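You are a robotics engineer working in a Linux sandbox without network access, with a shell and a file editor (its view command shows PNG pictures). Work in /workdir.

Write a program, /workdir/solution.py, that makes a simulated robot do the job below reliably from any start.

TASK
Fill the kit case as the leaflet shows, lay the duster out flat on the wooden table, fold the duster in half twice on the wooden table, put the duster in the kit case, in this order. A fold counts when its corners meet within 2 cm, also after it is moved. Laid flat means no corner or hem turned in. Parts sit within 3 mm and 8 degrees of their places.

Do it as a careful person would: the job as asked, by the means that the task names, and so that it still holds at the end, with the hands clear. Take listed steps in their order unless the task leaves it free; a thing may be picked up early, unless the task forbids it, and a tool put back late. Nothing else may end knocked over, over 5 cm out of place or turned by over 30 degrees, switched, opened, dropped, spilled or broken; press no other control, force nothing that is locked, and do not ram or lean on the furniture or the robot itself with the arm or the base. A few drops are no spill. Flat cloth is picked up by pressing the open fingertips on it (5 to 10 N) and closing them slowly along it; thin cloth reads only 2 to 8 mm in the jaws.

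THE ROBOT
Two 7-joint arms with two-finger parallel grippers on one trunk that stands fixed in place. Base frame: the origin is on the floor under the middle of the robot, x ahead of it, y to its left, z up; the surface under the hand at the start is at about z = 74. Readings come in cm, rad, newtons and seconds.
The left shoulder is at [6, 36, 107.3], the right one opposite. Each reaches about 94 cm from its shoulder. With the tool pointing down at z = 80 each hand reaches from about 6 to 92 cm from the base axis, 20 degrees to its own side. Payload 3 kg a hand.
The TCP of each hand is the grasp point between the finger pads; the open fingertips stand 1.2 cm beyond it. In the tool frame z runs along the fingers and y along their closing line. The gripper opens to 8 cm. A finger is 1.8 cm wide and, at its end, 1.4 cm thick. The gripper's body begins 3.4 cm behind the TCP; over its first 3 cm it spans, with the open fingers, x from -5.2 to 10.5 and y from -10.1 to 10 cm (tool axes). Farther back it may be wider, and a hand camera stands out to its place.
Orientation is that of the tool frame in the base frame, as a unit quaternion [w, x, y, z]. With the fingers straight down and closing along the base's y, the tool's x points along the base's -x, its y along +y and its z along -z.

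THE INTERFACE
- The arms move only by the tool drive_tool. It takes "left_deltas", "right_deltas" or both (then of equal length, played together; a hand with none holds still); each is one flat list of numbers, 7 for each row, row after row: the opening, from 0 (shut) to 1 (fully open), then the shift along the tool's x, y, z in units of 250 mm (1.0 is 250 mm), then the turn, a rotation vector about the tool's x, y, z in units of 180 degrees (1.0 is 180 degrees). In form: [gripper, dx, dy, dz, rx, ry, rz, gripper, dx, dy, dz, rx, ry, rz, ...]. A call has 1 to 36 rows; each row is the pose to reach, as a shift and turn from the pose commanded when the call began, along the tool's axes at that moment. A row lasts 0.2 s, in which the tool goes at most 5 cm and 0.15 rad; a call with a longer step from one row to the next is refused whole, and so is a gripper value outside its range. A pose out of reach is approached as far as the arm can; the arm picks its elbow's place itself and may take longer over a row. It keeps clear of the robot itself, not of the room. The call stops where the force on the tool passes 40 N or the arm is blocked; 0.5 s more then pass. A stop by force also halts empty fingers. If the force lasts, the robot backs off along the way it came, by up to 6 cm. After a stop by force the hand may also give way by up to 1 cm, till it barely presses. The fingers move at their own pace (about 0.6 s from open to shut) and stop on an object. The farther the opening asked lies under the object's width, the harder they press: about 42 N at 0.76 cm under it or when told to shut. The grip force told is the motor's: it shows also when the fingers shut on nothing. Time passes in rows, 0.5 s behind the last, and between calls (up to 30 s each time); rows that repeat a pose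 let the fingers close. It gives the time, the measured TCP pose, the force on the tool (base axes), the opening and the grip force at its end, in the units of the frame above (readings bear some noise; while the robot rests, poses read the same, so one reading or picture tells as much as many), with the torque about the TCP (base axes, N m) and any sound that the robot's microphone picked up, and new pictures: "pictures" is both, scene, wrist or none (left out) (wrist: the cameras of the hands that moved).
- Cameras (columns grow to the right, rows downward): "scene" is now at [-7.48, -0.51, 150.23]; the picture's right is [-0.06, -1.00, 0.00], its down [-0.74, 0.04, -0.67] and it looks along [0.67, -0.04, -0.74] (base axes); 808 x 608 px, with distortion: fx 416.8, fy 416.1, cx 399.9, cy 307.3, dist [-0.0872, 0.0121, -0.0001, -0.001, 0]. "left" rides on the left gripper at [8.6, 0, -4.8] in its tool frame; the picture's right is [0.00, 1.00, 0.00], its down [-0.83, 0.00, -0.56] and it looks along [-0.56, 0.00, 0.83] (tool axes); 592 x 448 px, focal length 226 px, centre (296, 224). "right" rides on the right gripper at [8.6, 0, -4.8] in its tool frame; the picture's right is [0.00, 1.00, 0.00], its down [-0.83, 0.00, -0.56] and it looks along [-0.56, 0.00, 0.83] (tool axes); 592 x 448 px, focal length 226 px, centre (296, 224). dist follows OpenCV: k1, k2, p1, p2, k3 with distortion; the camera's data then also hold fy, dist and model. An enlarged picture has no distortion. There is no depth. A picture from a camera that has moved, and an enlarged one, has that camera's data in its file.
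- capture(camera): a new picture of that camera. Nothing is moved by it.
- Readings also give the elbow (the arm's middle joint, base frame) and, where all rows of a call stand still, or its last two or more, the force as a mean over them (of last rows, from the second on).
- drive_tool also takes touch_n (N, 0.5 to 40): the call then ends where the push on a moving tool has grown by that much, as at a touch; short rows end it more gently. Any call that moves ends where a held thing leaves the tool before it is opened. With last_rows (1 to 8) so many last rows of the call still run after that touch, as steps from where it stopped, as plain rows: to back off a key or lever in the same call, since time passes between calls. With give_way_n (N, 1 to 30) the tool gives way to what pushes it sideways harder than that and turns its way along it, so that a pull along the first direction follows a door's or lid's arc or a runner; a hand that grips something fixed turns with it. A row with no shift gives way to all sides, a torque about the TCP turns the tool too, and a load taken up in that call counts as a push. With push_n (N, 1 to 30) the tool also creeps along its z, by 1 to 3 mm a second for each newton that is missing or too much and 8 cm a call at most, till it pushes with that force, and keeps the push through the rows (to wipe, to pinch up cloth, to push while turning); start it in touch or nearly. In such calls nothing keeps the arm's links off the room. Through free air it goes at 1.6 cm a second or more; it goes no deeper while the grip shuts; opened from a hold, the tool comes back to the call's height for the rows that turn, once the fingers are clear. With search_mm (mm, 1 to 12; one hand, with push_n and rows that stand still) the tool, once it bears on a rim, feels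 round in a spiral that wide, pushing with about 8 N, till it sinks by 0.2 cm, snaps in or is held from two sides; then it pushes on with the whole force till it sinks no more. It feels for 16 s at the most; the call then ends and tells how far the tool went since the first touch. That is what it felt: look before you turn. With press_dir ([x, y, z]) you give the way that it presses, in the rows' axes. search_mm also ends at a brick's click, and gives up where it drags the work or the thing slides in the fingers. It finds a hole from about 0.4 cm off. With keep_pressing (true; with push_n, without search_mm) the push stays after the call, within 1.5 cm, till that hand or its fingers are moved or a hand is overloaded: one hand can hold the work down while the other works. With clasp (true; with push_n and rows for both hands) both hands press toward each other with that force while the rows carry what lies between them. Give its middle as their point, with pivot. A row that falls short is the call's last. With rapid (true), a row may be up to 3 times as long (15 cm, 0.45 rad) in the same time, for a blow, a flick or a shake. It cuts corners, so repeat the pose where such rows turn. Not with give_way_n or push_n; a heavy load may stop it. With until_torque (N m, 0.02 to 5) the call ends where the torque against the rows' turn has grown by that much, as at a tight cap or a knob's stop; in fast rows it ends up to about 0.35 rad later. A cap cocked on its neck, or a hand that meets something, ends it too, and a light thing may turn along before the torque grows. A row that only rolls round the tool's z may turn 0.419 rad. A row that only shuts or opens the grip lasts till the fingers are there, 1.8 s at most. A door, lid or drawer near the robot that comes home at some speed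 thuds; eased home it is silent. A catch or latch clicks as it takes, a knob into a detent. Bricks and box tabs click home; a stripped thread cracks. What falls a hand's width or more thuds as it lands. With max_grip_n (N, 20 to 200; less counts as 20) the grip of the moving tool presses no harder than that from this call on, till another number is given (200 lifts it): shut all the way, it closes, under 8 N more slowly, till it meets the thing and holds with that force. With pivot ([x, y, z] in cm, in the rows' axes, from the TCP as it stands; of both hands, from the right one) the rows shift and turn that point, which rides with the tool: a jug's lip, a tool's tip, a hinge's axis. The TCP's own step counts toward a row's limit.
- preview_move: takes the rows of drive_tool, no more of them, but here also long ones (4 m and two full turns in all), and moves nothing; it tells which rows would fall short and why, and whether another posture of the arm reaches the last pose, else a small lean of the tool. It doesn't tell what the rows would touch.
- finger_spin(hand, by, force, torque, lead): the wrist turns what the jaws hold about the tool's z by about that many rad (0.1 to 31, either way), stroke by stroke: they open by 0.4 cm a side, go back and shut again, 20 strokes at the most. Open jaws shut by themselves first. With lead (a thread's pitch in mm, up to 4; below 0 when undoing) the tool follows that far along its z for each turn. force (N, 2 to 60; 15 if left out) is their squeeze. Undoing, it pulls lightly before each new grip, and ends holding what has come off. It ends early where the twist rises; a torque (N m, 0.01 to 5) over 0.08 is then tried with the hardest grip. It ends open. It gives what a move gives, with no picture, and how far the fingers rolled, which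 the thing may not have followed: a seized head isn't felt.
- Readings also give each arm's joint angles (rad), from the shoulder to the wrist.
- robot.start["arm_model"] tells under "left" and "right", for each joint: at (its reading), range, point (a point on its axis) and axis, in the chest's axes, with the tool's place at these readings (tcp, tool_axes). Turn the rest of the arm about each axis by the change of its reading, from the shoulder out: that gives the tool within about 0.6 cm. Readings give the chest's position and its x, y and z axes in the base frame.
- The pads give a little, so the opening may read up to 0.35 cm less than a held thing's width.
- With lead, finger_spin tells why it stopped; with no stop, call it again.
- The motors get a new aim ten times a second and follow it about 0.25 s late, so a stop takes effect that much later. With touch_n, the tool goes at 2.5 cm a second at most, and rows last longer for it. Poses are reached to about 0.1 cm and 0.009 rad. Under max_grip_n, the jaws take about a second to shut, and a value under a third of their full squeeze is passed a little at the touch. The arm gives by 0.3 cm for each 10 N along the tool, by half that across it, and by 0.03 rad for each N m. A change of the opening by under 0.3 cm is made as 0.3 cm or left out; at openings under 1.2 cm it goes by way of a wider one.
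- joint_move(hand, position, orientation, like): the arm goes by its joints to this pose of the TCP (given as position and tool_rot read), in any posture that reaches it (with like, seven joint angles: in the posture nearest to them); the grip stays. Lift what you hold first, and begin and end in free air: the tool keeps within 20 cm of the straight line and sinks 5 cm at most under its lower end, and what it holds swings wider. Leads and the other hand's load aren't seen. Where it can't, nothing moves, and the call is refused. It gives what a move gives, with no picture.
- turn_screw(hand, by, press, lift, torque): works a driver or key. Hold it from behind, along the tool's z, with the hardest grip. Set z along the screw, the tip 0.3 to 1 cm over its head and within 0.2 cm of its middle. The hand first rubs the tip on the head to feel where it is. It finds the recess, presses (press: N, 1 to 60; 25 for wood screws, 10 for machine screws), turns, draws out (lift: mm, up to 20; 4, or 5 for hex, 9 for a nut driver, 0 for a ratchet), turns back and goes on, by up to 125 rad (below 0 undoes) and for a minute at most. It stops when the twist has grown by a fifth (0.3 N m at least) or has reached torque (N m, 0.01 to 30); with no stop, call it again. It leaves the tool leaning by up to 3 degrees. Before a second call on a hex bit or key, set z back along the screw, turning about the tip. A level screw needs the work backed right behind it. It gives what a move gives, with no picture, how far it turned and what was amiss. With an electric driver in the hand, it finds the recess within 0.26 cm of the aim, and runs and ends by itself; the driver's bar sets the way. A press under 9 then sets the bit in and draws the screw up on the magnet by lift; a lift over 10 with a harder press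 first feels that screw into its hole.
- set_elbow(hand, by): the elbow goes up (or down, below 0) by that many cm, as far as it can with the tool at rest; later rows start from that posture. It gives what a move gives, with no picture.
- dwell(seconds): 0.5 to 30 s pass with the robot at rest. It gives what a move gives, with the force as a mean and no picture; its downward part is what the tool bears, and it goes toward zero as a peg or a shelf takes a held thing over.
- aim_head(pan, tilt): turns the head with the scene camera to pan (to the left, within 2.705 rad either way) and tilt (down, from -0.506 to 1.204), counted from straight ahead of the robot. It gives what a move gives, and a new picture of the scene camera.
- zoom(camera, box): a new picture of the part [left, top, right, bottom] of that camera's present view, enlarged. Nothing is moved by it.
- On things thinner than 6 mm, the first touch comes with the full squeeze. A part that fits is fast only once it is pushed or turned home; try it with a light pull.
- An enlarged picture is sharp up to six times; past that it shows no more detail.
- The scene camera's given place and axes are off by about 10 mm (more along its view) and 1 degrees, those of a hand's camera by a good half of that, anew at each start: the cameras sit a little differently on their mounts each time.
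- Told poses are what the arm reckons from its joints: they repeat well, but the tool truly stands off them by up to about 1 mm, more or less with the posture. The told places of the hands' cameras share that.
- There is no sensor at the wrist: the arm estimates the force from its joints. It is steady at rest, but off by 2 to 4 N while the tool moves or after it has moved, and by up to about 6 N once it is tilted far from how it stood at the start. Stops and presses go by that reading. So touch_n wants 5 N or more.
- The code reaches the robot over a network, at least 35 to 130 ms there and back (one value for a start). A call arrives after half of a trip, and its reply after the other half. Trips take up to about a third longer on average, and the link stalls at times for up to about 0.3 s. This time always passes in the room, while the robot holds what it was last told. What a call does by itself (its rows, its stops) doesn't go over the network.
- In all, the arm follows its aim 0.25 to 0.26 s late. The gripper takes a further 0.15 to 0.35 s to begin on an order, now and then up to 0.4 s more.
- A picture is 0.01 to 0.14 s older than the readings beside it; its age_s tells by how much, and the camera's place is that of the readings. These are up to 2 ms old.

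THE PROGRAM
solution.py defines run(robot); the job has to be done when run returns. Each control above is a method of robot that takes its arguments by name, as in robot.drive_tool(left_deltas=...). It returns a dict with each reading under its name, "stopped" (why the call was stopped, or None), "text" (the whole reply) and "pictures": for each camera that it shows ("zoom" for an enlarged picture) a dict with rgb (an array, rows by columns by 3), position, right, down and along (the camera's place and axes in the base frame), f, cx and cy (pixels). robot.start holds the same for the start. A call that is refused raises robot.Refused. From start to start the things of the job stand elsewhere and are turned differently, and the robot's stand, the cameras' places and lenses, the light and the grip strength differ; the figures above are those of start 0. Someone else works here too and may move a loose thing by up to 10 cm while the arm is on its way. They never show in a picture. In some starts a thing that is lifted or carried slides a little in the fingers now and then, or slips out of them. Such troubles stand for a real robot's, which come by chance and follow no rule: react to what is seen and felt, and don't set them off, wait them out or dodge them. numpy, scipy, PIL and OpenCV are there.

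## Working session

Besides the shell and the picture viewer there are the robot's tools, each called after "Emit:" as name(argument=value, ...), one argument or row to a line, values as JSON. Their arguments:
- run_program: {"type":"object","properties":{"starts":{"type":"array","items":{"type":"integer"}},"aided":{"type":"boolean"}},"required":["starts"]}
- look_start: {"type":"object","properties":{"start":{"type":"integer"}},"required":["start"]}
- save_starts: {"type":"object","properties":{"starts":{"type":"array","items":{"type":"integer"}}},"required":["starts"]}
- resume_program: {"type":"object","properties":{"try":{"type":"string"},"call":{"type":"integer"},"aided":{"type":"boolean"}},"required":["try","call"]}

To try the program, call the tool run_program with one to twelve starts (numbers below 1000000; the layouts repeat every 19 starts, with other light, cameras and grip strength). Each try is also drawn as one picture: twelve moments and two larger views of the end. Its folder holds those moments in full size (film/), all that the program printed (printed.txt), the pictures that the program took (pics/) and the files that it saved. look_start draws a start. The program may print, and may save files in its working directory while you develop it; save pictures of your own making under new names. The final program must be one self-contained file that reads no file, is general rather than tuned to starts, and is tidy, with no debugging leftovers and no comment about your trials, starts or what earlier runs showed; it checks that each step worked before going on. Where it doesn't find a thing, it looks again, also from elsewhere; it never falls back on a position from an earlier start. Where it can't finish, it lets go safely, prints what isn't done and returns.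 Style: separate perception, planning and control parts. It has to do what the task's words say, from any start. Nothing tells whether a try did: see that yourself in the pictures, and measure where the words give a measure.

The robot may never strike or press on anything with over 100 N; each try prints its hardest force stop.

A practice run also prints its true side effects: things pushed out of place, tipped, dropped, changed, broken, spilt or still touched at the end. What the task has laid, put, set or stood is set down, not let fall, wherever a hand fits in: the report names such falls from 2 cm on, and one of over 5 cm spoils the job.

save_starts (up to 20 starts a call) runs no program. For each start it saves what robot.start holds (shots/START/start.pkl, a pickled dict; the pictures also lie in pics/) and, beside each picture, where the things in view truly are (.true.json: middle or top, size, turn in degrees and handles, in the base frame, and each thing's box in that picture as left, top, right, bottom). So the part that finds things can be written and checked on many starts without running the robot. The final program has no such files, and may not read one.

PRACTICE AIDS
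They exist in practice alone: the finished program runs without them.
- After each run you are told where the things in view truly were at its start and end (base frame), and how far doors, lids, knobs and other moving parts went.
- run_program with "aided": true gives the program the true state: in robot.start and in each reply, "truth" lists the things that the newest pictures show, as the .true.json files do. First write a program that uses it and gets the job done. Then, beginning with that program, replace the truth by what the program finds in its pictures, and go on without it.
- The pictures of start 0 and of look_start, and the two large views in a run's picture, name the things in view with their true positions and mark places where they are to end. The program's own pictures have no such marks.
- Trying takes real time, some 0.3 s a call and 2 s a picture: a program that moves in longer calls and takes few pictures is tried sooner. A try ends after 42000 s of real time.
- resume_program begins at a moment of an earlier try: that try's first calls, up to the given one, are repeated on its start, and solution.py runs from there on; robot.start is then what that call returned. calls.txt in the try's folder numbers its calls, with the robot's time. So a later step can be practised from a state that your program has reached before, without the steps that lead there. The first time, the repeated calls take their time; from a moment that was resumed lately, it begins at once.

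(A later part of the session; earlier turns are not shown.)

```bash
cd /workdir && wc -l src/*.py && cat src/a_geometry.py && cat src/k_arms.py
```

```text
   110 src/a_geometry.py
   120 src/b_pictures.py
   171 src/c_case.py
    83 src/d_table.py
   145 src/e_sheet.py
   193 src/f_parts.py
   204 src/g_room.py
   374 src/h_plan_duster.py
   149 src/i_plan_kit.py
   151 src/k_arms.py
   127 src/m_place.py
   193 src/n_kit.py
   269 src/p_duster.py
  2289 total
"""Fill the cleaning kit, lay the duster flat, fold it twice and put it in the case.

Lengths are in cm, angles in degrees, and places in the robot's base frame.
The file has four parts: geometry, perception, planning and control.
"""
import contextlib
import copy
import itertools

import cv2
import numpy as np
from scipy import ndimage, optimize, spatial
from scipy.spatial.transform import Rotation

# =====================================================================================
# Geometry
# =====================================================================================

TABLE_Z = 74.0
FINGERTIP = 1.2                      # the fingertips' reach beyond the TCP
HANDS = ("left", "right")
SIDE = {"left": 1.0, "right": -1.0}
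UP = np.array([0.0, 0.0, 1.0])


def unit(v):
    v = np.asarray(v, float)
    return v / max(np.linalg.norm(v), 1e-9)


def dist(a, b):
    return float(np.linalg.norm(np.asarray(a, float) - np.asarray(b, float)))


def at(point, z):
    """The point with the same x and y at height z."""
    return np.array([point[0], point[1], z], float)


def bearing(v):
    return float(np.degrees(np.arctan2(v[1], v[0])))


def heading(angle):
    return np.array([np.cos(np.radians(angle)), np.sin(np.radians(angle))])


def perp(v):
    return np.array([-v[1], v[0]], float)


def wrap(angle, period=360.0):
    return (angle + period / 2) % period - period / 2


def about(axis, angle):
    return Rotation.from_rotvec(unit(axis) * np.radians(angle)).as_matrix()


def turn_between(a, b):
    return Rotation.from_matrix(a.T @ b).as_rotvec()


def continued(before, turn):
    """The rotation vector `turn`, told the long way round if that goes on from `before`."""
    return min(turn, turn - 2 * np.pi * unit(turn), key=lambda other: dist(other, before))


class Pose:
    """The place and attitude of a tool.

    With no pitch and roll the fingers point down and the hand's camera looks toward the
    bearing `yaw`; the fingers close across that bearing. A positive pitch leans the hand
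    away from its camera's side, and roll leans it along its closing line.
    """
    DOWN = np.diag([-1.0, 1.0, -1.0])

    def __init__(self, position, yaw=0.0, pitch=0.0, roll=0.0):
        self.position = np.array(position, float)
        self.angles = np.array([yaw, pitch, roll], float)
        self.yaw = float(yaw)
        self.axes = Rotation.from_euler("ZYX", self.angles, degrees=True).as_matrix() @ self.DOWN

    @staticmethod
    def from_axes(position, axes):
        return Pose(position, *Rotation.from_matrix(axes @ Pose.DOWN).as_euler("ZYX", degrees=True))

    @staticmethod
    def read(reply, hand):
        w, x, y, z = reply[hand + "_tool_rot"]
        return Pose.from_axes(reply[hand + "_position"], Rotation.from_quat([x, y, z, w]).as_matrix())

    def moved_to(self, position):
        return Pose(position, *self.angles)

    def shifted(self, shift):
        return self.moved_to(self.position + shift)

    def raised_to(self, z):
        return self.moved_to(at(self.position, z))

    def turned(self, axis, angle):
        return Pose.from_axes(self.position, about(axis, angle) @ self.axes)

    def toward(self, other, share):
        return Pose(self.position + (other.position - self.position) * share,
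                    *(self.angles + (other.angles - self.angles) * share))

    def place(self, local):
        return self.position + np.asarray(local, float) @ self.axes.T


# =====================================================================================
# Control
# =====================================================================================

class Unfinished(Exception):
    """A part of the job can't be done."""


class Arms:
    """Moves the hands through steps in the base frame and keeps the latest readings."""
    ROWS, ROW_TURN = 36, 7.2

    def __init__(self, robot):
        self.robot = robot
        self.readings = dict(robot.start)
        self.opening = {hand: self.width(hand) for hand in HANDS}
        self.obstacles = []
        self.stopped = None

    def pose(self, hand):
        return unwound(hand, Pose.read(self.readings, hand))

    def poses(self, hands=HANDS):
        return {hand: self.pose(hand) for hand in hands}

    def width(self, hand):
        return self.readings[hand + "_gripper_width"]

    def force(self, hand):
        return np.array(self.readings[hand + "_ft_force"])

    def is_at(self, step):
        return all(dist(self.pose(hand).position, pose.position) < 1.2
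                   and np.linalg.norm(turn_between(self.pose(hand).axes, pose.axes)) < 0.06
                   for hand, pose in step.items())

    def deltas(self, rows, openings):
        """The robot's form of steps, each with an opening for every hand."""
        deltas = {}
        for hand, now in self.poses(rows[0]).items():
            turn, deltas[hand + "_deltas"] = np.zeros(3), []
            for row, opening in zip(rows, openings):
                turn = continued(turn, turn_between(now.axes, row[hand].axes))
                deltas[hand + "_deltas"] += map(float, (
                    np.clip(opening[hand] / FULL_OPENING, 0, 1),
                    *(row[hand].position - now.position) @ now.axes / 25, *turn / np.pi))
        return deltas

    def send(self, rows, openings, **options):
        """Drives through short steps in one call; True unless it is stopped."""
        self.readings.update(self.robot.drive_tool(pictures="none", **self.deltas(rows, openings), **options))
        self.opening.update(openings[-1])
        self.stopped = self.readings["stopped"]
        return not self.stopped

    def move(self, *steps, pace=4.5, opening=None, **options):
        """Takes the hands through steps, `pace` cm a row; True if they arrive.

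        The jaws go to `opening`, which may be a dict with a value for each hand.
        """
        hands = [hand for hand in HANDS if any(hand in step for step in steps)]
        for hand in hands:
            self.lift_elbow(hand)
        grip = {hand: self.opening[hand] if opening is None else opening for hand in hands}
        if isinstance(opening, dict):
            grip = {hand: opening[hand] for hand in hands}
        rows = interpolated(self.poses(hands), steps, pace, self.ROW_TURN)
        batches = (rows[first:first + self.ROWS] for first in range(0, len(rows), self.ROWS))
        return all(self.send(batch, [grip] * len(batch), **options) and self.is_at(batch[-1])
                   for batch in batches)

    def can_follow(self, steps):
        """Whether the way through these steps is clear of the room, and the robot can take it."""
        samples = interpolated(self.poses(), steps, 3.0, 10.0)[1:]
        moving = {hand for step in steps for hand in step}
        if any(arms_gap(step) < 0.5 or min(clearance(self.obstacles, step[hand], 0.0) for hand in moving) < 0.2
               for step in samples):
            return False
        rows = interpolated(self.poses(), steps, 40.0, 70.0)[:self.ROWS]
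        try:
            reply = self.robot.preview_move(**self.deltas(rows, [self.opening] * len(rows)))
        except self.robot.Refused:
            return False
        return "fall short" not in reply["text"]

    def travel(self, goal, onward=(), opening=None):
        """Takes hands through free air to a step, one first if need be, provided they can go onward."""
        routes = [[goal]] + [[{hand: goal[hand]}, goal] for hand in goal if len(goal) > 1]
        route = next((route for route in routes if self.can_follow([*route, *onward])), None)
        return route is not None and self.move(*route, opening=opening)

    def lift_elbow(self, hand):
        """Brings an elbow back up that has wandered aside, so that it stays clear of the room."""
        pose = self.pose(hand)
        aside = perp(unit((pose.place([0, 0, -20.7]) - SHOULDER[hand])[:2]))
        if pose.position[2] > 81 and abs((self.readings[hand + "_elbow"] - SHOULDER[hand])[:2] @ aside) > 9:
            with contextlib.suppress(self.robot.Refused):
                self.readings.update(self.robot.set_elbow(hand=hand, by=20))

    def is_tangled(self, hand):
        """Whether the upper arm or the forearm has rolled far from where it is with the elbow up."""
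        joints = self.readings[hand + "_joint angles"]
        return max(abs(joints[2]), abs(joints[4])) > 1.2

    def untangle(self, hand, pose):
        """Takes an arm by its joints to a pose, with the elbow up and the wrist unwound."""
        azimuth = np.radians(bearing(pose.position - SHOULDER[hand])) * -SIDE[hand]
        roll = azimuth + np.radians(unwound(hand, pose).yaw) * SIDE[hand]
        x, y, z, w = Rotation.from_matrix(pose.axes).as_quat()
        with contextlib.suppress(self.robot.Refused):
            self.readings.update(self.robot.joint_move(
                hand=hand, position=pose.position.tolist(), orientation=[w, x, y, z],
                like=[azimuth, -0.5, 0.0, 2.5, 0.0, 1.1, roll]))

    def jaws(self, hands, opening, rows=1, **options):
        """Opens or shuts the fingers, evenly over so many rows."""
        return self.send([self.poses(hands)] * rows,
                         [{hand: self.opening[hand] + (opening - self.opening[hand]) * (k + 1) / rows
                           for hand in hands} for k in range(rows)], **options)

    def shift(self, hands, shift, **options):
        return self.move({hand: self.pose(hand).shifted(shift) for hand in hands}, **options)

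    def rise(self, hands, z, **options):
        """Lifts those hands straight up that are lower than z."""
        low = {hand: leaned_into_reach(hand, pose.raised_to(z)) for hand, pose in self.poses(hands).items()
               if pose.position[2] < z - 0.5}
        return not low or self.move(low, **options)


class Eyes:
    """Takes pictures with the hands' cameras, corrected for their mounts and colour casts."""

    def __init__(self, robot):
        self.robot = robot
        self.mount = {hand: np.zeros(6) for hand in HANDS}
        self.gains = {}

    def corrected(self, hand, data):
        picture = Picture.read(data).remounted(self.mount[hand])
        return picture.tinted(self.gains.setdefault(hand, wood_gains(picture)))

    def look(self, hand):
        return self.corrected(hand, self.robot.capture(camera=hand)["pictures"][hand])

    def enlarge(self, hand, picture, points, margin):
        """An enlarged picture of the points and their surroundings, which the present `picture` shows."""
        around = np.vstack([points + at(heading(angle) * margin * 1.4, 0) for angle in range(45, 360, 90)])
        return self.corrected(hand, self.robot.zoom(camera=hand, box=picture.box_round(around))["pictures"]["zoom"])
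```

```bash
cd /workdir && cat src/h_plan_duster.py
```

```text
PINCH_Z = TABLE_Z + FINGERTIP + 0.2
HALF_FOLD = DUSTER_SIDE / 2


class Pinch:
    """Where open fingertips close on the cloth: pressed on it, or with no `push`, from either side of it."""

    def __init__(self, site, yaw, pitch, opening, push=7.0, floor=TABLE_Z):
        tips = Pose((0, 0, 0), yaw, pitch).place([0, 0, FINGERTIP])
        self.pose = resting(Pose(at(site, 0) - tips, yaw, pitch), opening, floor + 0.15)
        self.opening, self.push = opening, push

    def shifted(self, shift):
        other = copy.copy(self)
        other.pose = self.pose.shifted(shift)
        return other

    def fingertips(self):
        """The corners of the two fingertips' ends."""
        half = self.opening / 2
        return self.pose.place([[[x, side * y, FINGERTIP] for x in (-0.9, 0.9) for y in (half, half + 1.4)]
                                for side in (-1, 1)])


def poses_of(pinches):
    return {hand: pinch.pose for hand, pinch in pinches.items()}


class Pair:
    """Two hands that hold the duster between them, and move as one."""

    def __init__(self, step):
        across = (step["left"].position - step["right"].position)[:2]
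        self.middle = (step["left"].position + step["right"].position)[:2] / 2
        self.span = float(np.linalg.norm(across))
        self.turn = wrap(bearing(across) - 90)
        self.angles = {hand: unwound(hand, step[hand]).angles - [self.turn, 0, 0] for hand in HANDS}

    def eased(self, share, lean):
        """The pair with its hands turned along the held edge by a share, and leaning toward the robot."""
        pair = copy.copy(self)
        pair.angles = {hand: np.array([yaw - share * wrap(yaw, 180), -lean * np.sign(heading(yaw)[0]), 0])
                       for hand, (yaw, _, _) in self.angles.items()}
        return pair

    def step(self, middle, z, span=None, turn=0.0):
        half = heading(90 + turn) * (self.span if span is None else span) / 2
        return {hand: leaned_into_reach(hand, Pose(at(middle + SIDE[hand] * half, z),
                                                   *self.angles[hand] + [turn, 0, 0]))
                for hand in HANDS}

    def can_turn(self, middle, turn=0.0):
        """Whether both wrists get to this turn without unwinding."""
        return all(abs(self.angles[hand][0] + turn - WRIST_MIDDLE[hand]
                       - bearing(pose.position - SHOULDER[hand])) < 150
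                   for hand, pose in self.step(middle, 100, None, turn).items())

    def swing(self, middle, low, high, turn=0.0):
        """Steps that lift the duster straight up to `low`, then carry and turn it on the way up."""
        return [self.step(self.middle + (middle - self.middle) * share, low + (high - low) * share ** 0.7,
                          None, self.turn + (turn - self.turn) * share) for share in np.linspace(0, 1, 6)]


def landed(step):
    """The step with the hands so low that their fingers can just open."""
    return {hand: resting(pose, 7.0, TABLE_Z + 0.45) for hand, pose in step.items()}


class Spread:
    """A plan to hold the duster up taut by two tips, and to draw it down on the table.

    Its lower edge lands at x = `first`, and the hands end at x = `last`.
    """

    def __init__(self, pinches, pair, lane, first, last, drop):
        self.pinches, self.pair, self.lane, self.first, self.last = pinches, pair, lane, first, last
        self.way = np.sign(last - first)
        self.touch_z = PINCH_Z + drop
        self.hang = np.array([min(first, last) + (12 if self.way > 0 else 20), lane])

    def lift(self):
        return Pair(poses_of(self.pinches)).swing(self.hang, 90, self.touch_z + 2.5)

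    def stretched(self):
        pair = Pair(poses_of(self.pinches))
        return pair.step(self.hang, self.touch_z + 2.5, min(pair.span + 14, 44))

    def lay(self, span):
        first, last, way, z = self.first, self.last, self.way, self.touch_z
        slope = np.linspace((first + way * 3.5, z - 2), (last - way * 1.5, PINCH_Z + 1.5), 4)
        steps = [self.pair.step((x, self.lane + max(span - 31, 0) / 2), height, span)
                 for x, height in ((first, z + 2.5), (first + way * 0.5, z), *slope, (last, PINCH_Z))]
        return steps[:-1] + [landed(steps[-1])]


class Fold:
    """A plan to lift the duster by its middle line, and to lay it down doubled round `centre`.

    The hanging halves are drawn in over the table's front edge, which brushes both backward.
    Where they bend on to the table, the layers shift against each other; so the hands lean
    forward, and bend them as much the other way.
    """
    LEAN = 72

    def __init__(self, pinches, front, centre, stretch, parting):
        self.pinches, self.front, self.centre = pinches, front, centre
        self.parting = parting       # how far the fingers open as they push the crease over
        self.pair = Pair(poses_of(pinches))
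        self.pair.span += stretch
        self.gathered = max(pinch.opening for pinch in pinches.values()) / 2

    def leaning(self, x, z):
        """A step in which the hands lean as far as the table and their reach let them."""
        upright = self.pair.step(np.array([x, self.centre[1]]), z)
        for lean in range(self.LEAN, -1, -3):
            step = {hand: pose.turned([0, 1, 0], lean) for hand, pose in upright.items()}
            if all(clearance([], pose, 0.0) > 0.8 and arm_stretch(hand, pose) < 70 for hand, pose in step.items()):
                break
        return step

    def lift(self):
        z = PINCH_Z + HALF_FOLD - self.gathered + 3.2
        return self.pair.swing(np.array([self.front + 5, self.centre[1]]), z, z) + [
            self.leaning(self.front + x, z) for x in (2, -0.5)]

    def lay(self):
        z = PINCH_Z + HALF_FOLD - self.gathered - 3.5
        end = self.centre + [HALF_FOLD / 2 - self.gathered + 0.7, 0]
        places = [(self.front - 0.5, z), (self.front + 4, z),
                  *np.linspace((self.front + 9, z), (end[0], PINCH_Z + 0.9), 6)[:-1]]
        return [self.leaning(*place) for place in places] + [landed(self.pair.step(end, PINCH_Z))]


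def hems(sheet):
    """(cost, tip, tip) of the stretches of the outline that may be hems, counter-clockwise."""
    ends = [sheet.tip_at(tip.index + way * int(run / OUTLINE_STEP - 3))
            for tip in sheet.tips if tip.crisp for way, run in zip((-1, 1), tip.runs)]
    ends = [end for end in ends if dist(end.place, sheet.tip_near(end.place).place) > 4]
    found = []
    for a, b in itertools.permutations(sheet.tips + ends, 2):
        length, count = dist(a.place, b.place), (b.index - a.index) % len(sheet.outline)
        crisp = a.crisp + b.crisp
        if (DUSTER_SIDE - (14 if crisp else 7) < length < DUSTER_SIDE + 2.5
                and count * OUTLINE_STEP < 1.4 * length):
            blunt = sum(np.clip(tip.angle - 95, 0, 45) + max(75 - tip.angle, 0) / 2 for tip in (a, b))
            found.append((abs(length - DUSTER_SIDE) * (0.5 if crisp else 1) + blunt / 12 - 6 * crisp
                          + sheet.bulge(sheet.stretch(a.index, count)), a, b))
    return found


def likely_corners(sheet):
    """The tips: first those that stand out like the duster's own corners and lie near the robot."""
    return cheapest((max(tip.angle, 90) - 40 * tip.crisp - 4 * np.clip(min(tip.runs), 10, 20)
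                     - 2 * dist(tip.place, sheet.middle) + tip.place[0], tip) for tip in sheet.tips)


def kite_flank(sheet, head):
    """The point on the side of the trailing end, after the duster was dragged by `head`."""
    spokes = sheet.outline - head.place
    reach = np.linalg.norm(spokes, axis=1)
    aside = np.abs(spokes @ perp(unit(spokes[reach.argmax()])))
    return sheet.tip_at(int(np.where(reach > min(DUSTER_SIDE, reach.max() - 3), aside, -1).argmax()))


class DusterPlanner:
    """Works out where the hands take the duster, and where they lay it down."""

    def __init__(self, table, case):
        self.table, self.case = table, case
        self.obstacles = fixtures(table) + case_solids(case) + [
            Solid.box(case.place([ROW_X, 0], TABLE_Z), [3.0, 10.0, 10.0], about(UP, case.yaw))]
        self.case_side = case.place([CASE_HALF, CASE_HALF * [-1, 1]])[:, 1].max()
        self.lane = max(self.case_side + 20, 0.0)
        self.peeling = False         # whether only the top one of the duster's layers is to be taken
        self.refused = []            # (hand, pose) of pinches that the arms couldn't get to

    def allows(self, pinches):
        """Whether the hands fit at these pinches, with their fingertips on the table."""
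        step = poses_of(pinches)
        if any(hand in step and dist(step[hand].position, pose.position) < 2
               and dist(step[hand].axes, pose.axes) < 0.15 for hand, pose in self.refused):
            return False
        return (all(self.table.holds(pinch.fingertips(), -0.3).all()
                    and is_free(self.obstacles, {hand: pinch.pose}, pinch.opening)
                    for hand, pinch in pinches.items())
                and (len(step) < 2 or min(arms_gap({hand: pose.raised_to(z) for hand, pose in step.items()})
                                          for z in (PINCH_Z, 90)) > 0.6))

    def easiest(self, hand, pinches, shift=np.zeros(3)):
        """(cost, pinch) of the pinch that suits the arm best among those that fit, also when shifted; or None."""
        rated = sorted(((abs(pinch.pose.angles[1]) / 12 + strain(hand, pinch.pose), pinch) for pinch in pinches),
                       key=lambda choice: choice[0])
        return next(((cost, pinch) for cost, pinch in rated if self.allows({hand: pinch})
                     and (not shift.any() or self.allows({hand: pinch.shifted(shift)}))), None)

    def pinches(self, hand, sheet, tip):
        """(cost, pinch) of the ways to take a tip: best from either side of it, else along one of its edges."""
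        half, pointed = np.radians(tip.angle / 2), tip.angle < 125
        depth = np.clip(2.1 / np.tan(half), 1.3, 3.5)
        ways = [(abs(skew) / 8, skew, depth, 0.55 * np.sign(skew) * np.sin(2 * half), 7.5 if pointed else 5.0)
                for skew in (0, -15, 15)]
        if pointed:
            along = 2.0 + 1.4 / np.tan(2 * half)
            ways += [(5.0, side * (90 - tip.angle / 2), along * np.cos(half) + 1.4 * np.sin(half),
                      side * (along * np.sin(half) - 1.4 * np.cos(half)), 5.0) for side in (-1, 1)]
        if self.peeling:
            ways = [(abs(skew) / 15, skew, 4.0, 0.0, 4.5) for skew in (0, -20, 20)]
        choices = []
        for (cost, skew, inside, aside, opening), flip in itertools.product(ways, (0, 180)):
            for more in (0, 1, 2, 3.5, 5):
                site = tip.place + tip.inward * (inside + more) - perp(tip.inward) * aside
                choice = self.easiest(hand, (Pinch(site, bearing(tip.inward) + skew + flip, pitch, opening,
                                                   floor=self.case.floor(site)) for pitch in (0, -12, 12, -24, 24)))
                if choice:
                    choices.append((cost + more + choice[0] + (wrist_turn(hand, choice[1].pose) / 150) ** 2, choice[1]))
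                    break
        for _, pinch in choices:
            if max(sheet.depth(corners).max() for corners in pinch.fingertips()) < 0.25:
                pinch.push = 0.0
        return choices

    def drag(self, hand):
        """Steps that hang the duster from one hand and draw it out along the table, to the left."""
        x, y = max(self.table.front + 16, 46), np.clip(self.case_side + 10, -16, self.table.left - 52)
        places = ((x, y, 123), (x, y + 3, 118), (x, y + 24, 94), (x, y + 45, PINCH_Z + 1))
        if hand == "right":
            places = ((x - 4, self.lane - 5, 116), (x, self.lane, 100), (x, self.lane + 12, PINCH_Z + 2))
        return [{hand: leaned_into_reach(hand, Pose(place, WRIST_MIDDLE[hand]))} for place in places]

    def spread(self, sheet, a, b, is_hem):
        """The best plan to spread the duster from two tips, or None.

        A hem is laid with the same face up if that can be done, since turning it over twists its corners.
        """
        rated = []
        for behind, tips in ((False, (a, b)), (True, (b, a))):
            turn = wrap(bearing(tips[0].place - tips[1].place) - 90)
            choices = (self.pinches(hand, sheet, tip) if abs(turn) < 115 else [] for hand, tip in zip(HANDS, tips))
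            for (first, left), (second, right) in itertools.product(*choices):
                askew = sum(abs(wrap(pinch.pose.yaw - turn)) for pinch in (left, right))
                rated.append((first + second + (turn / 70) ** 2 + askew / 120 + 3 * (behind and is_hem),
                              ({"left": left, "right": right}, behind and is_hem)))
        middle, across = (self.table.front + 14, self.lane + 4), perp(unit(b.place - a.place))
        options = list(itertools.islice(
            ((pinches, away) for pinches, away in cheapest(rated)
             if Pair(poses_of(pinches)).can_turn(middle) and self.allows(pinches)), 10))
        plans = (self.fit_spread(pinches, away, abs((Pair(poses_of(pinches)).middle - a.place) @ across))
                 for pinches, away in options + [(pinches, False) for pinches, away in options[:3] if away])
        return next(filter(None, plans), None)

    def fit_spread(self, pinches, away, inset):
        """The plan that lays the duster between the table's edge and the leaflet, or None."""
        pair, front, inset = Pair(poses_of(pinches)), self.table.front, np.clip(inset, 1.2, 3.0)
        for ease, lane in itertools.product(((0, 0), (0.5, 0), (1, 0), (1, 12), (1, 22)),
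                                            self.lane + np.array([0, 4, 8])):
            back = self.table.clear_to(lane - 19, lane + 19) - 0.7
            margin = np.clip(back - front - DUSTER_SIDE - 0.5, 1.7, 3.5)
            first, last = min(back, front + 42), front + margin + inset
            if away:
                first, last = front - 4, front + margin + DUSTER_SIDE - inset
            plan = Spread(pinches, pair.eased(*ease), lane, first, last, DUSTER_SIDE - inset)
            steps = plan.lay(DUSTER_SIDE - 2.5)
            if all(plan.pair.can_turn(np.array([x, lane])) and is_free(self.obstacles, step, 7.0)
                   for x, step in ((last, steps[-1]), (first, steps[0]))) and all(
                       is_free(self.obstacles, step) for step in plan.lift()[1::2]):
                return plan
        return None

    def stroke(self, hand, site, shift):
        """The press of shut fingertips on a site, from which they are free to slide by `shift`; or None."""
        for yaws in ((0, 180), (30, -30, 60, -60, 90, -90)):
            choice = self.easiest(hand, (Pinch(site, yaw, pitch, 0.0, 6.0) for yaw in yaws
                                         for pitch in (0, 8, -8, 16, -16)), shift)
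            if choice:
                return choice[1]
        return None

    def smoothing(self, sheet):
        """(presses, shifts) that draw the corners of a nearly flat duster out square, two at a time."""
        corners = sheet.quadrilateral()
        middle = corners.mean(0)
        turn = np.mean([wrap(bearing(corner - middle) - 45, 90) for corner in corners])
        spokes = heading(turn - 45 + 90 * np.arange(4)).T
        tips = np.array([max(corner, sheet.outline[(sheet.outline @ spoke).argmax()], key=spoke.dot)
                         for corner, spoke in zip(corners, spokes)])
        square = spokes * (DUSTER_SIDE + 0.4) / np.sqrt(2)
        back = self.table.clear_to(middle[1] - 19, middle[1] + 19)
        middle[0] = min(max(middle[0], self.table.front + 1 + square[:, 0].max()), back - 1.5 - square[:, 0].max())
        shifts, strokes = middle + square - tips, []
        for way, ends in sorted(((1, [1, 0]), (-1, [2, 3])), key=lambda hem: hem[0] * shifts[hem[1], 0].sum()):
            pulls = {hand: np.array([way * max(way * shifts[k, 0], 0), shifts[k, 1], 0]) for hand, k in zip(HANDS, ends)}
            presses = {hand: self.stroke(hand, tips[k] - spokes[k] * 2.7, pulls[hand]) for hand, k in zip(HANDS, ends)}
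            if all(presses.values()) and self.allows(presses):
                strokes.append((presses, pulls))
        return strokes

    def fit_fold(self, pinches, centre, half_width, stretch, parting):
        """The plan that lays the doubled duster round `centre`, if it and the hands have room there."""
        plan = Fold(pinches, self.table.front, centre, stretch, parting)
        if (centre[1] - half_width > self.case_side + 1.5 and plan.pair.can_turn(centre)
                and all(is_free(self.obstacles, step, 3.0) for step in plan.lift()[-3:] + plan.lay())):
            return plan
        return None

    def first_fold(self, corners, trailing):
        """The plan for the flat duster with these corners, or None.

        The middle line is measured from the hem that trailed, since that one lies without slack.
        """
        ends = {}
        for hand, far, near in (("right", *corners[[0, 3]]), ("left", *corners[[1, 2]])):
            slack = np.clip(DUSTER_SIDE - dist(far, near), 0, 1.2)
            ends[hand] = (far + near) / 2 + unit(near - far) * trailing * slack / 2
        across = unit(ends["left"] - ends["right"])
        choices = {hand: self.easiest(hand, (Pinch(end - SIDE[hand] * across * 1.3, bearing(-SIDE[hand] * across),
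                                                   pitch, 5.5) for pitch in (0, 8, 14)))
                   for hand, end in ends.items()}
        pinches = {hand: choice[1] for hand, choice in choices.items() if choice}
        spots = cheapest((abs(x - max(14, 50 - self.table.front)) + abs(y - 4) / 2, (x, y))
                         for x in (12.5, 14, 16, 18, 20, 22) for y in (1, 4, 7, 10, 13))
        if len(pinches) < 2 or not self.allows(pinches):
            return None
        for margin, (x, y) in itertools.product((2.0, 0.8), spots):
            centre, half = np.array([self.table.front + x, self.lane + y]), np.array([HALF_FOLD / 2, 0])
            if all(self.second_fold(centre + off + half, centre + off - half)
                   for off in margin * np.array([[1, -1], [1, 0.6], [-0.6, 0]])):
                plan = self.fit_fold(pinches, centre, HALF_FOLD, 0.0, 3.0)
                if plan:
                    return plan
        return None

    def second_fold(self, crease, hem):
        """The plan for the strip, from the middles of its crease and of its hems, or None.

        The hands lean outward, so that their fingertips bite with an edge and gather both layers.
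        """
        inward = unit(crease - hem)
        for lean in (18, 14, 10):
            pinches = {"left": Pinch(hem + inward * 1.7, bearing(inward), -20, FULL_OPENING, 9.0),
                       "right": Pinch(crease - inward * 1.55, bearing(-inward), -lean, 6.8, 9.0)}
            for x, y in itertools.product((15, 13.5), (2, 5, -1, 8)) if self.allows(pinches) else ():
                centre = np.array([self.table.front + x, self.lane + y])
                plan = self.fit_fold(pinches, centre, HALF_FOLD / 2 + 3, 0.8, FULL_OPENING)
                if plan:
                    return plan
        return None

    def stack_pinch(self, square):
        """The right hand's pinch from either side of the folded duster's four corners, or None."""
        corners = square.quadrilateral()
        inward = unit(corners[0] - corners[2])
        along, across = square.outline @ inward, square.outline @ perp(inward)
        for depth in along.min() + np.arange(3.8, 2.0, -0.05):
            tip = across[along < depth]
            if np.ptp(tip) < FULL_OPENING - 0.5:
                break
        site = inward * (depth - 0.9) + perp(inward) * (tip.min() + tip.max()) / 2
        pinch = Pinch(site, bearing(inward), 0, FULL_OPENING, 0.0)
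        return pinch if self.allows({"right": pinch}) else None

    def stow(self, pinch):
        """Steps that hang the folded duster from its corners, and steps that lay it along the tray's diagonal.

        The hand leans toward the cloth as far as this hangs down, so that it doesn't work loose.
        """
        start, inward = pinch.pose, at(heading(pinch.pose.yaw), 0)
        lift = [Pose(start.position + inward * along + UP * up, start.yaw, pitch)
                for along, up, pitch in ((2, 6, 25), (7, 14, 45), (14, 25, 50))]
        middle, yaw = self.case.place(TRAY_MIDDLE, TRAY_Z), self.case.yaw + 45
        lay = [Pose(middle - at(heading(yaw), 0) * along + UP * up, yaw, pitch) for along, up, pitch in (
            (-8.5, 26, 50), (-8.5, 21, 50), (-3, 16, 45), (3.3, 9.5, 30), (9.1, 3, 10), (9.1, 1.5, 3))]
        return [[{"right": leaned_into_reach("right", pose)} for pose in poses] for poses in (lift + lay[:1], lay[1:])]
```

```bash
cd /workdir && cat src/p_duster.py
```

```text
class DusterWork:
    """Lays the duster flat, folds it twice and puts it in the case."""
    HOLDING = 0.08                   # the least opening that shows cloth between the pads

    def __init__(self, place):
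        self.place, self.arms, self.eyes, self.table = place, place.arms, place.eyes, place.table
        self.planner = DusterPlanner(place.table, place.case)
        self.arms.obstacles = self.planner.obstacles
        self.seen_at = self.table.left - 26
        self.trailing = 0.0          # 1 if the far hem trailed when the duster was last laid, -1 if the near

    # ---- looking

    def sheet_in(self, picture, z):
        table = self.table
        plan = Plan(picture, (table.front - 5, table.right), (table.back, table.left), z, 0.125)
        on_case = np.all(np.abs(self.place.case.local(plan.places)) < CASE_HALF + 1, axis=-1)
        return Sheet(plan, np.where(on_case, 0.3, 0.2))

    def take_view(self):
        """Takes a hand right above where the duster was seen, and the other aside; returns the first."""
        table = self.table
        hand = "left" if self.seen_at > self.planner.case_side else "right"
        view = pulled_into_reach(hand, Pose((table.front + 15, max(self.seen_at, table.right + 22), 116), 0, 20))
        aside = Pose((table.front + 4, np.clip(view.position[1] - 42, table.right + 20, -25), 110))
        step = {"left": view, "right": aside} if hand == "left" else {"left": self.place.park("left"), "right": view}
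        if not self.place.go(step, opening=FULL_OPENING):
            return None
        for tangled in filter(self.arms.is_tangled, HANDS):
            self.arms.untangle(tangled, step[tangled])
        return hand

    def look(self, z=TABLE_Z + 0.2):
        """The duster's outline at height z, seen from right above it."""
        elsewhere = [self.place.case.middle[1], self.planner.lane - 10, self.planner.lane + 30]
        for _ in range(8):
            hand = self.take_view()
            picture = hand and self.eyes.look(hand)
            sheet = picture and self.sheet_in(picture, z)
            if not (sheet and sheet.found):
                self.seen_at = elsewhere.pop() if elsewhere else self.seen_at
            elif abs(sheet.middle[1] - self.seen_at) > 12:
                self.seen_at = sheet.middle[1]
            else:
                outline = np.c_[sheet.outline, np.full(len(sheet.outline), z)]
                closer = self.sheet_in(self.eyes.enlarge(hand, picture, outline, 2.0), z)
                return closer if closer.found else sheet
        raise Unfinished("the duster can't be found")

    # ---- taking and letting go

    def holds(self, hand):
        return self.arms.opening[hand] == 0 and self.arms.width(hand) > self.HOLDING

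    def press(self, rows, openings, push, **options):
        """Drives through short steps with the fingertips pressed down; True unless that is stopped."""
        down = np.mean([-UP @ pose.axes for pose in rows[0].values()], axis=0)
        return self.arms.send(rows, openings, push_n=push, press_dir=down.tolist(), **options)

    def press_shut(self, pinches, more):
        """Presses the open fingertips on the cloth and closes them along it."""
        now = self.arms.poses(pinches)
        shares = (1, 1, 1, 1, 0.85, 0.7, 0.55, 0.4, 0.2, 0, 0)
        rows = [{hand: pose.shifted(pose.axes[:, 1] * 0.03 * (k % 2)) for hand, pose in now.items()}
                for k in range(len(shares))]
        openings = [{hand: pinch.opening * share for hand, pinch in pinches.items()} for share in shares]
        if not self.press(rows, openings, max(pinch.push for pinch in pinches.values()) + more, max_grip_n=30):
            self.arms.jaws(pinches, 0.0)

    def sweep_shut(self, hands):
        """Lowers the open fingertips till they touch, and closes them without pressing."""
        for hand in hands:
            self.arms.shift([hand], UP * -1.1, pace=0.12, touch_n=5)
        self.arms.jaws(hands, 0.0, 4, max_grip_n=200)

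    def pinch(self, pinches, more=0.0, in_turn=False):
        """Pinches the cloth, with both hands at once or one after the other; False if they can't get there."""
        start = {hand: pose.shifted(UP * 0.55) for hand, pose in poses_of(pinches).items()}
        if in_turn:
            start["right"] = start["right"].shifted(UP)
        if not self.place.approach(start, {hand: pinch.opening for hand, pinch in pinches.items()}):
            self.planner.refused += poses_of(pinches).items()
            return False
        pressed = {hand: pinch for hand, pinch in pinches.items() if pinch.push}
        if in_turn:
            self.press_shut({"left": pressed.pop("left")}, more)
            self.arms.shift(["right"], -UP)
        if pressed:
            self.press_shut(pressed, more)
        swept = [hand for hand, pinch in pinches.items() if not pinch.push]
        if swept:
            self.sweep_shut(swept)
        self.arms.shift(pinches, UP * 0.6, max_grip_n=200)
        return True

    def take(self, pinches, in_turn=False):
        """Pinches up the cloth, once more with a hand that comes up empty; True if all hands hold it."""
        if len(pinches) == 1:
            self.place.make_room_for(*pinches)
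        if self.pinch(pinches, 0.0, in_turn):
            empty = {hand: pinch for hand, pinch in pinches.items() if not self.holds(hand)}
            if not empty or (self.pinch(empty, 3.0) and all(self.holds(hand) for hand in pinches)):
                self.planner.refused = []
                return True
        self.release(pinches)
        return False

    def release(self, hands, opening=7.0):
        self.arms.jaws(hands, opening, 3)
        self.arms.rise(hands, 82, pace=2.5)

    def carry(self, steps, pace):
        """Takes the duster through steps; if that fails, lowers it on the table and lets go."""
        arms = self.arms
        if arms.move(*steps, pace=pace) and all(self.holds(hand) for hand in steps[-1]):
            return True
        holding = [hand for hand in HANDS if self.holds(hand)]
        spot = np.array([self.table.front + 12, self.planner.lane + 5])
        if len(holding) == 2:
            pair = Pair(arms.poses())
            arms.move(*pair.swing(spot, 92, 92), pair.step(spot, PINCH_Z + 1.5), pace=2.5)
        elif holding:
            self.place.make_room_for(*holding)
            arms.rise(holding, 100)
            arms.move(*({hand: leaned_into_reach(hand, Pose(at(spot, z), WRIST_MIDDLE[hand])) for hand in holding}
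                        for z in (105, PINCH_Z + 3)), pace=2.5)
        self.release(holding or HANDS)
        self.seen_at = spot[1]
        return False

    # ---- laying flat

    def drag_out(self, sheet, tips):
        """Hangs the duster from the first tip in reach and draws it along the table.

        Returns where that tip ends, if the duster was drawn out in full.
        """
        for hand, tip in itertools.product(HANDS, tips):
            pinches = cheapest(self.planner.pinches(hand, sheet, tip))
            if pinches:
                break
        else:
            raise Unfinished("the duster lies out of reach")
        steps = self.planner.drag(hand)
        up = leaned_into_reach(hand, pinches[0].pose.raised_to(92 if hand == "left" else 112))
        if not (self.take({hand: pinches[0]}) and self.carry([{hand: up}], 3.5) and self.carry(steps[:1], 3.5)
                and self.carry(steps[1:], 2.5)):
            return None
        head = self.arms.pose(hand).position[:2]
        self.release([hand], 4.0)
        self.seen_at, self.trailing = head[1] - 18, 0.0
        return head if hand == "left" else None

    def spread(self, plan):
        arms = self.arms
        if self.take(plan.pinches) and self.carry(plan.lift(), 3.5):
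            arms.move(plan.stretched(), pace=0.3, touch_n=6)
            if self.carry(plan.lay(Pair(arms.poses()).span - 0.9), 2.0):
                self.release(HANDS)
                self.seen_at, self.trailing = plan.lane, -plan.way

    def hem_plans(self, sheet, most):
        """Plans to lay the duster by a hem; the one that trailed when it was last laid lies best."""
        rated = [(cost + (0.5 - self.trailing) * ((a.place + b.place) / 2 - sheet.middle)[0] / 8, (a, b))
                 for cost, a, b in hems(sheet) if cost < most]
        return filter(None, (self.planner.spread(sheet, a, b, True) for a, b in cheapest(rated)[:4]))

    def smooth(self, strokes):
        """Presses shut fingertips on two corners at a time, and slides them outward."""
        for presses, shifts in strokes:
            if self.place.approach({hand: pose.shifted(UP * 0.55) for hand, pose in poses_of(presses).items()}, 0.0, 80):
                now = self.arms.poses()
                shares = np.r_[np.zeros(4), np.linspace(0, 1, 3 + int(max(map(np.linalg.norm, shifts.values())) / 0.7)), 1]
                self.press([{hand: now[hand].shifted(shifts[hand] * share) for hand in HANDS} for share in shares],
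                           [dict.fromkeys(HANDS, 0.0)] * len(shares), presses["left"].push)
                self.arms.rise(HANDS, 80, pace=2.0)
        self.trailing = 0.0

    def unfold(self, sheet):
        """Takes the duster by the top layer of its near corners, to undo folds that went wrong."""
        self.planner.peeling, self.trailing = True, -1.0
        plan = next(self.hem_plans(sheet, 3), None) if sheet.area > 450 else None
        head = self.spread(plan) if plan else self.drag_out(sheet, [sheet.tip_near(sheet.quadrilateral()[2])])
        self.planner.peeling = False
        return head

    def lay_flat(self, head=None):
        """Draws the duster out, lays it by its hems and smooths it; returns the plan for its first fold."""
        best, idle, near, smoothed = 0.0, 0, 0, 0
        for _ in range(30):
            sheet = self.look()
            near += sheet.area > 1030
            if sheet.area > 1060 and sheet.shortfall() < min(0.7 + 0.07 * near, 1.2):
                plan = self.planner.first_fold(sheet.quadrilateral(), self.trailing)
                if plan:
                    return plan
            if sheet.area > 870 and sheet.bluntness() < 2.2 and smoothed < 2:
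                self.smooth(self.planner.smoothing(sheet))
                smoothed += 1
                continue
            best, idle = (sheet.area, 0) if sheet.area > min(best + 50, 950) else (best, idle + 1)
            tips, plans = likely_corners(sheet), self.hem_plans(sheet, 9 if head is None else -4)
            if head is not None and tips:
                tip = sheet.tip_near(head)
                tips.sort(key=lambda other: -dist(other.place, tip.place))
                plans = itertools.chain(plans, [self.planner.spread(sheet, tip, kite_flank(sheet, tip), False)])
            elif idle > 1:
                plans = itertools.islice(plans, 1, max(4 - idle, 1))
            plan, head, smoothed = next(plans, None), None, 0
            if plan:
                self.spread(plan)
            else:
                head = self.drag_out(sheet, tips[:4] + [sheet.tip_at(sheet.outline[:, 0].argmin())])
                best, idle = 0.0, 0
        raise Unfinished("the duster won't lie flat")

    # ---- folding

    def fold(self, plan, in_turn=False):
        """Lays the duster down doubled and pushes its crease over; returns its outline then."""
        if not (plan and self.take(plan.pinches, in_turn) and self.carry(plan.lift(), 2.2)
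                and self.carry(plan.lay(), 1.6)):
            return None
        shares, now = np.linspace(0, 1, 7)[1:], self.arms.poses()
        self.arms.send([{hand: pose.shifted(share * np.array([4.5, 0, 0.1])) for hand, pose in now.items()}
                        for share in shares], [dict.fromkeys(HANDS, share * plan.parting) for share in shares])
        self.arms.shift(HANDS, np.array([1.0, 0, 5]), pace=1.5)
        self.seen_at, self.trailing = plan.centre[1], 0.0
        return self.look()

    def fold_twice(self):
        """Lays the duster flat and folds it, anew if a fold goes wrong; returns the outline of the square."""
        head = None
        for _ in range(5):
            sheet = self.fold(self.lay_flat(head))
            line = sheet and sheet.middle_line()
            if line:
                sheet = self.fold(self.planner.second_fold(*line), in_turn=True) or self.look()
                if sheet.is_quarter():
                    return sheet
            head = self.unfold(sheet) if sheet and sheet.area < 650 else None
        raise Unfinished("the duster won't stay folded")

    # ---- putting it away

    def stow(self, square):
        """Lays the folded duster in the tray, and presses down the corners that it was held by."""
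        arms, pinch = self.arms, self.planner.stack_pinch(square)
        if not (pinch and self.take({"right": pinch})):
            return False
        lift, lay = self.planner.stow(pinch)
        if not (self.carry(lift, 2.0) and self.carry(lay, 1.2)):
            return False
        arms.jaws(["right"], 4.5, 3)
        low = leaned_into_reach("right", Pose(at(arms.pose("right").position, TRAY_Z + FINGERTIP + 1.0),
                                              arms.pose("right").yaw))
        above = low.shifted(UP * 4.3)
        arms.move({"right": above}, pace=2.0)
        arms.jaws(["right"], 0.0)
        arms.move({"right": low}, pace=1.0)
        return arms.move({"right": above}, pace=1.5)

    def run(self):
        for _ in range(4):
            if self.stow(self.fold_twice()):
                return
        raise Unfinished("the duster won't stay folded")
```

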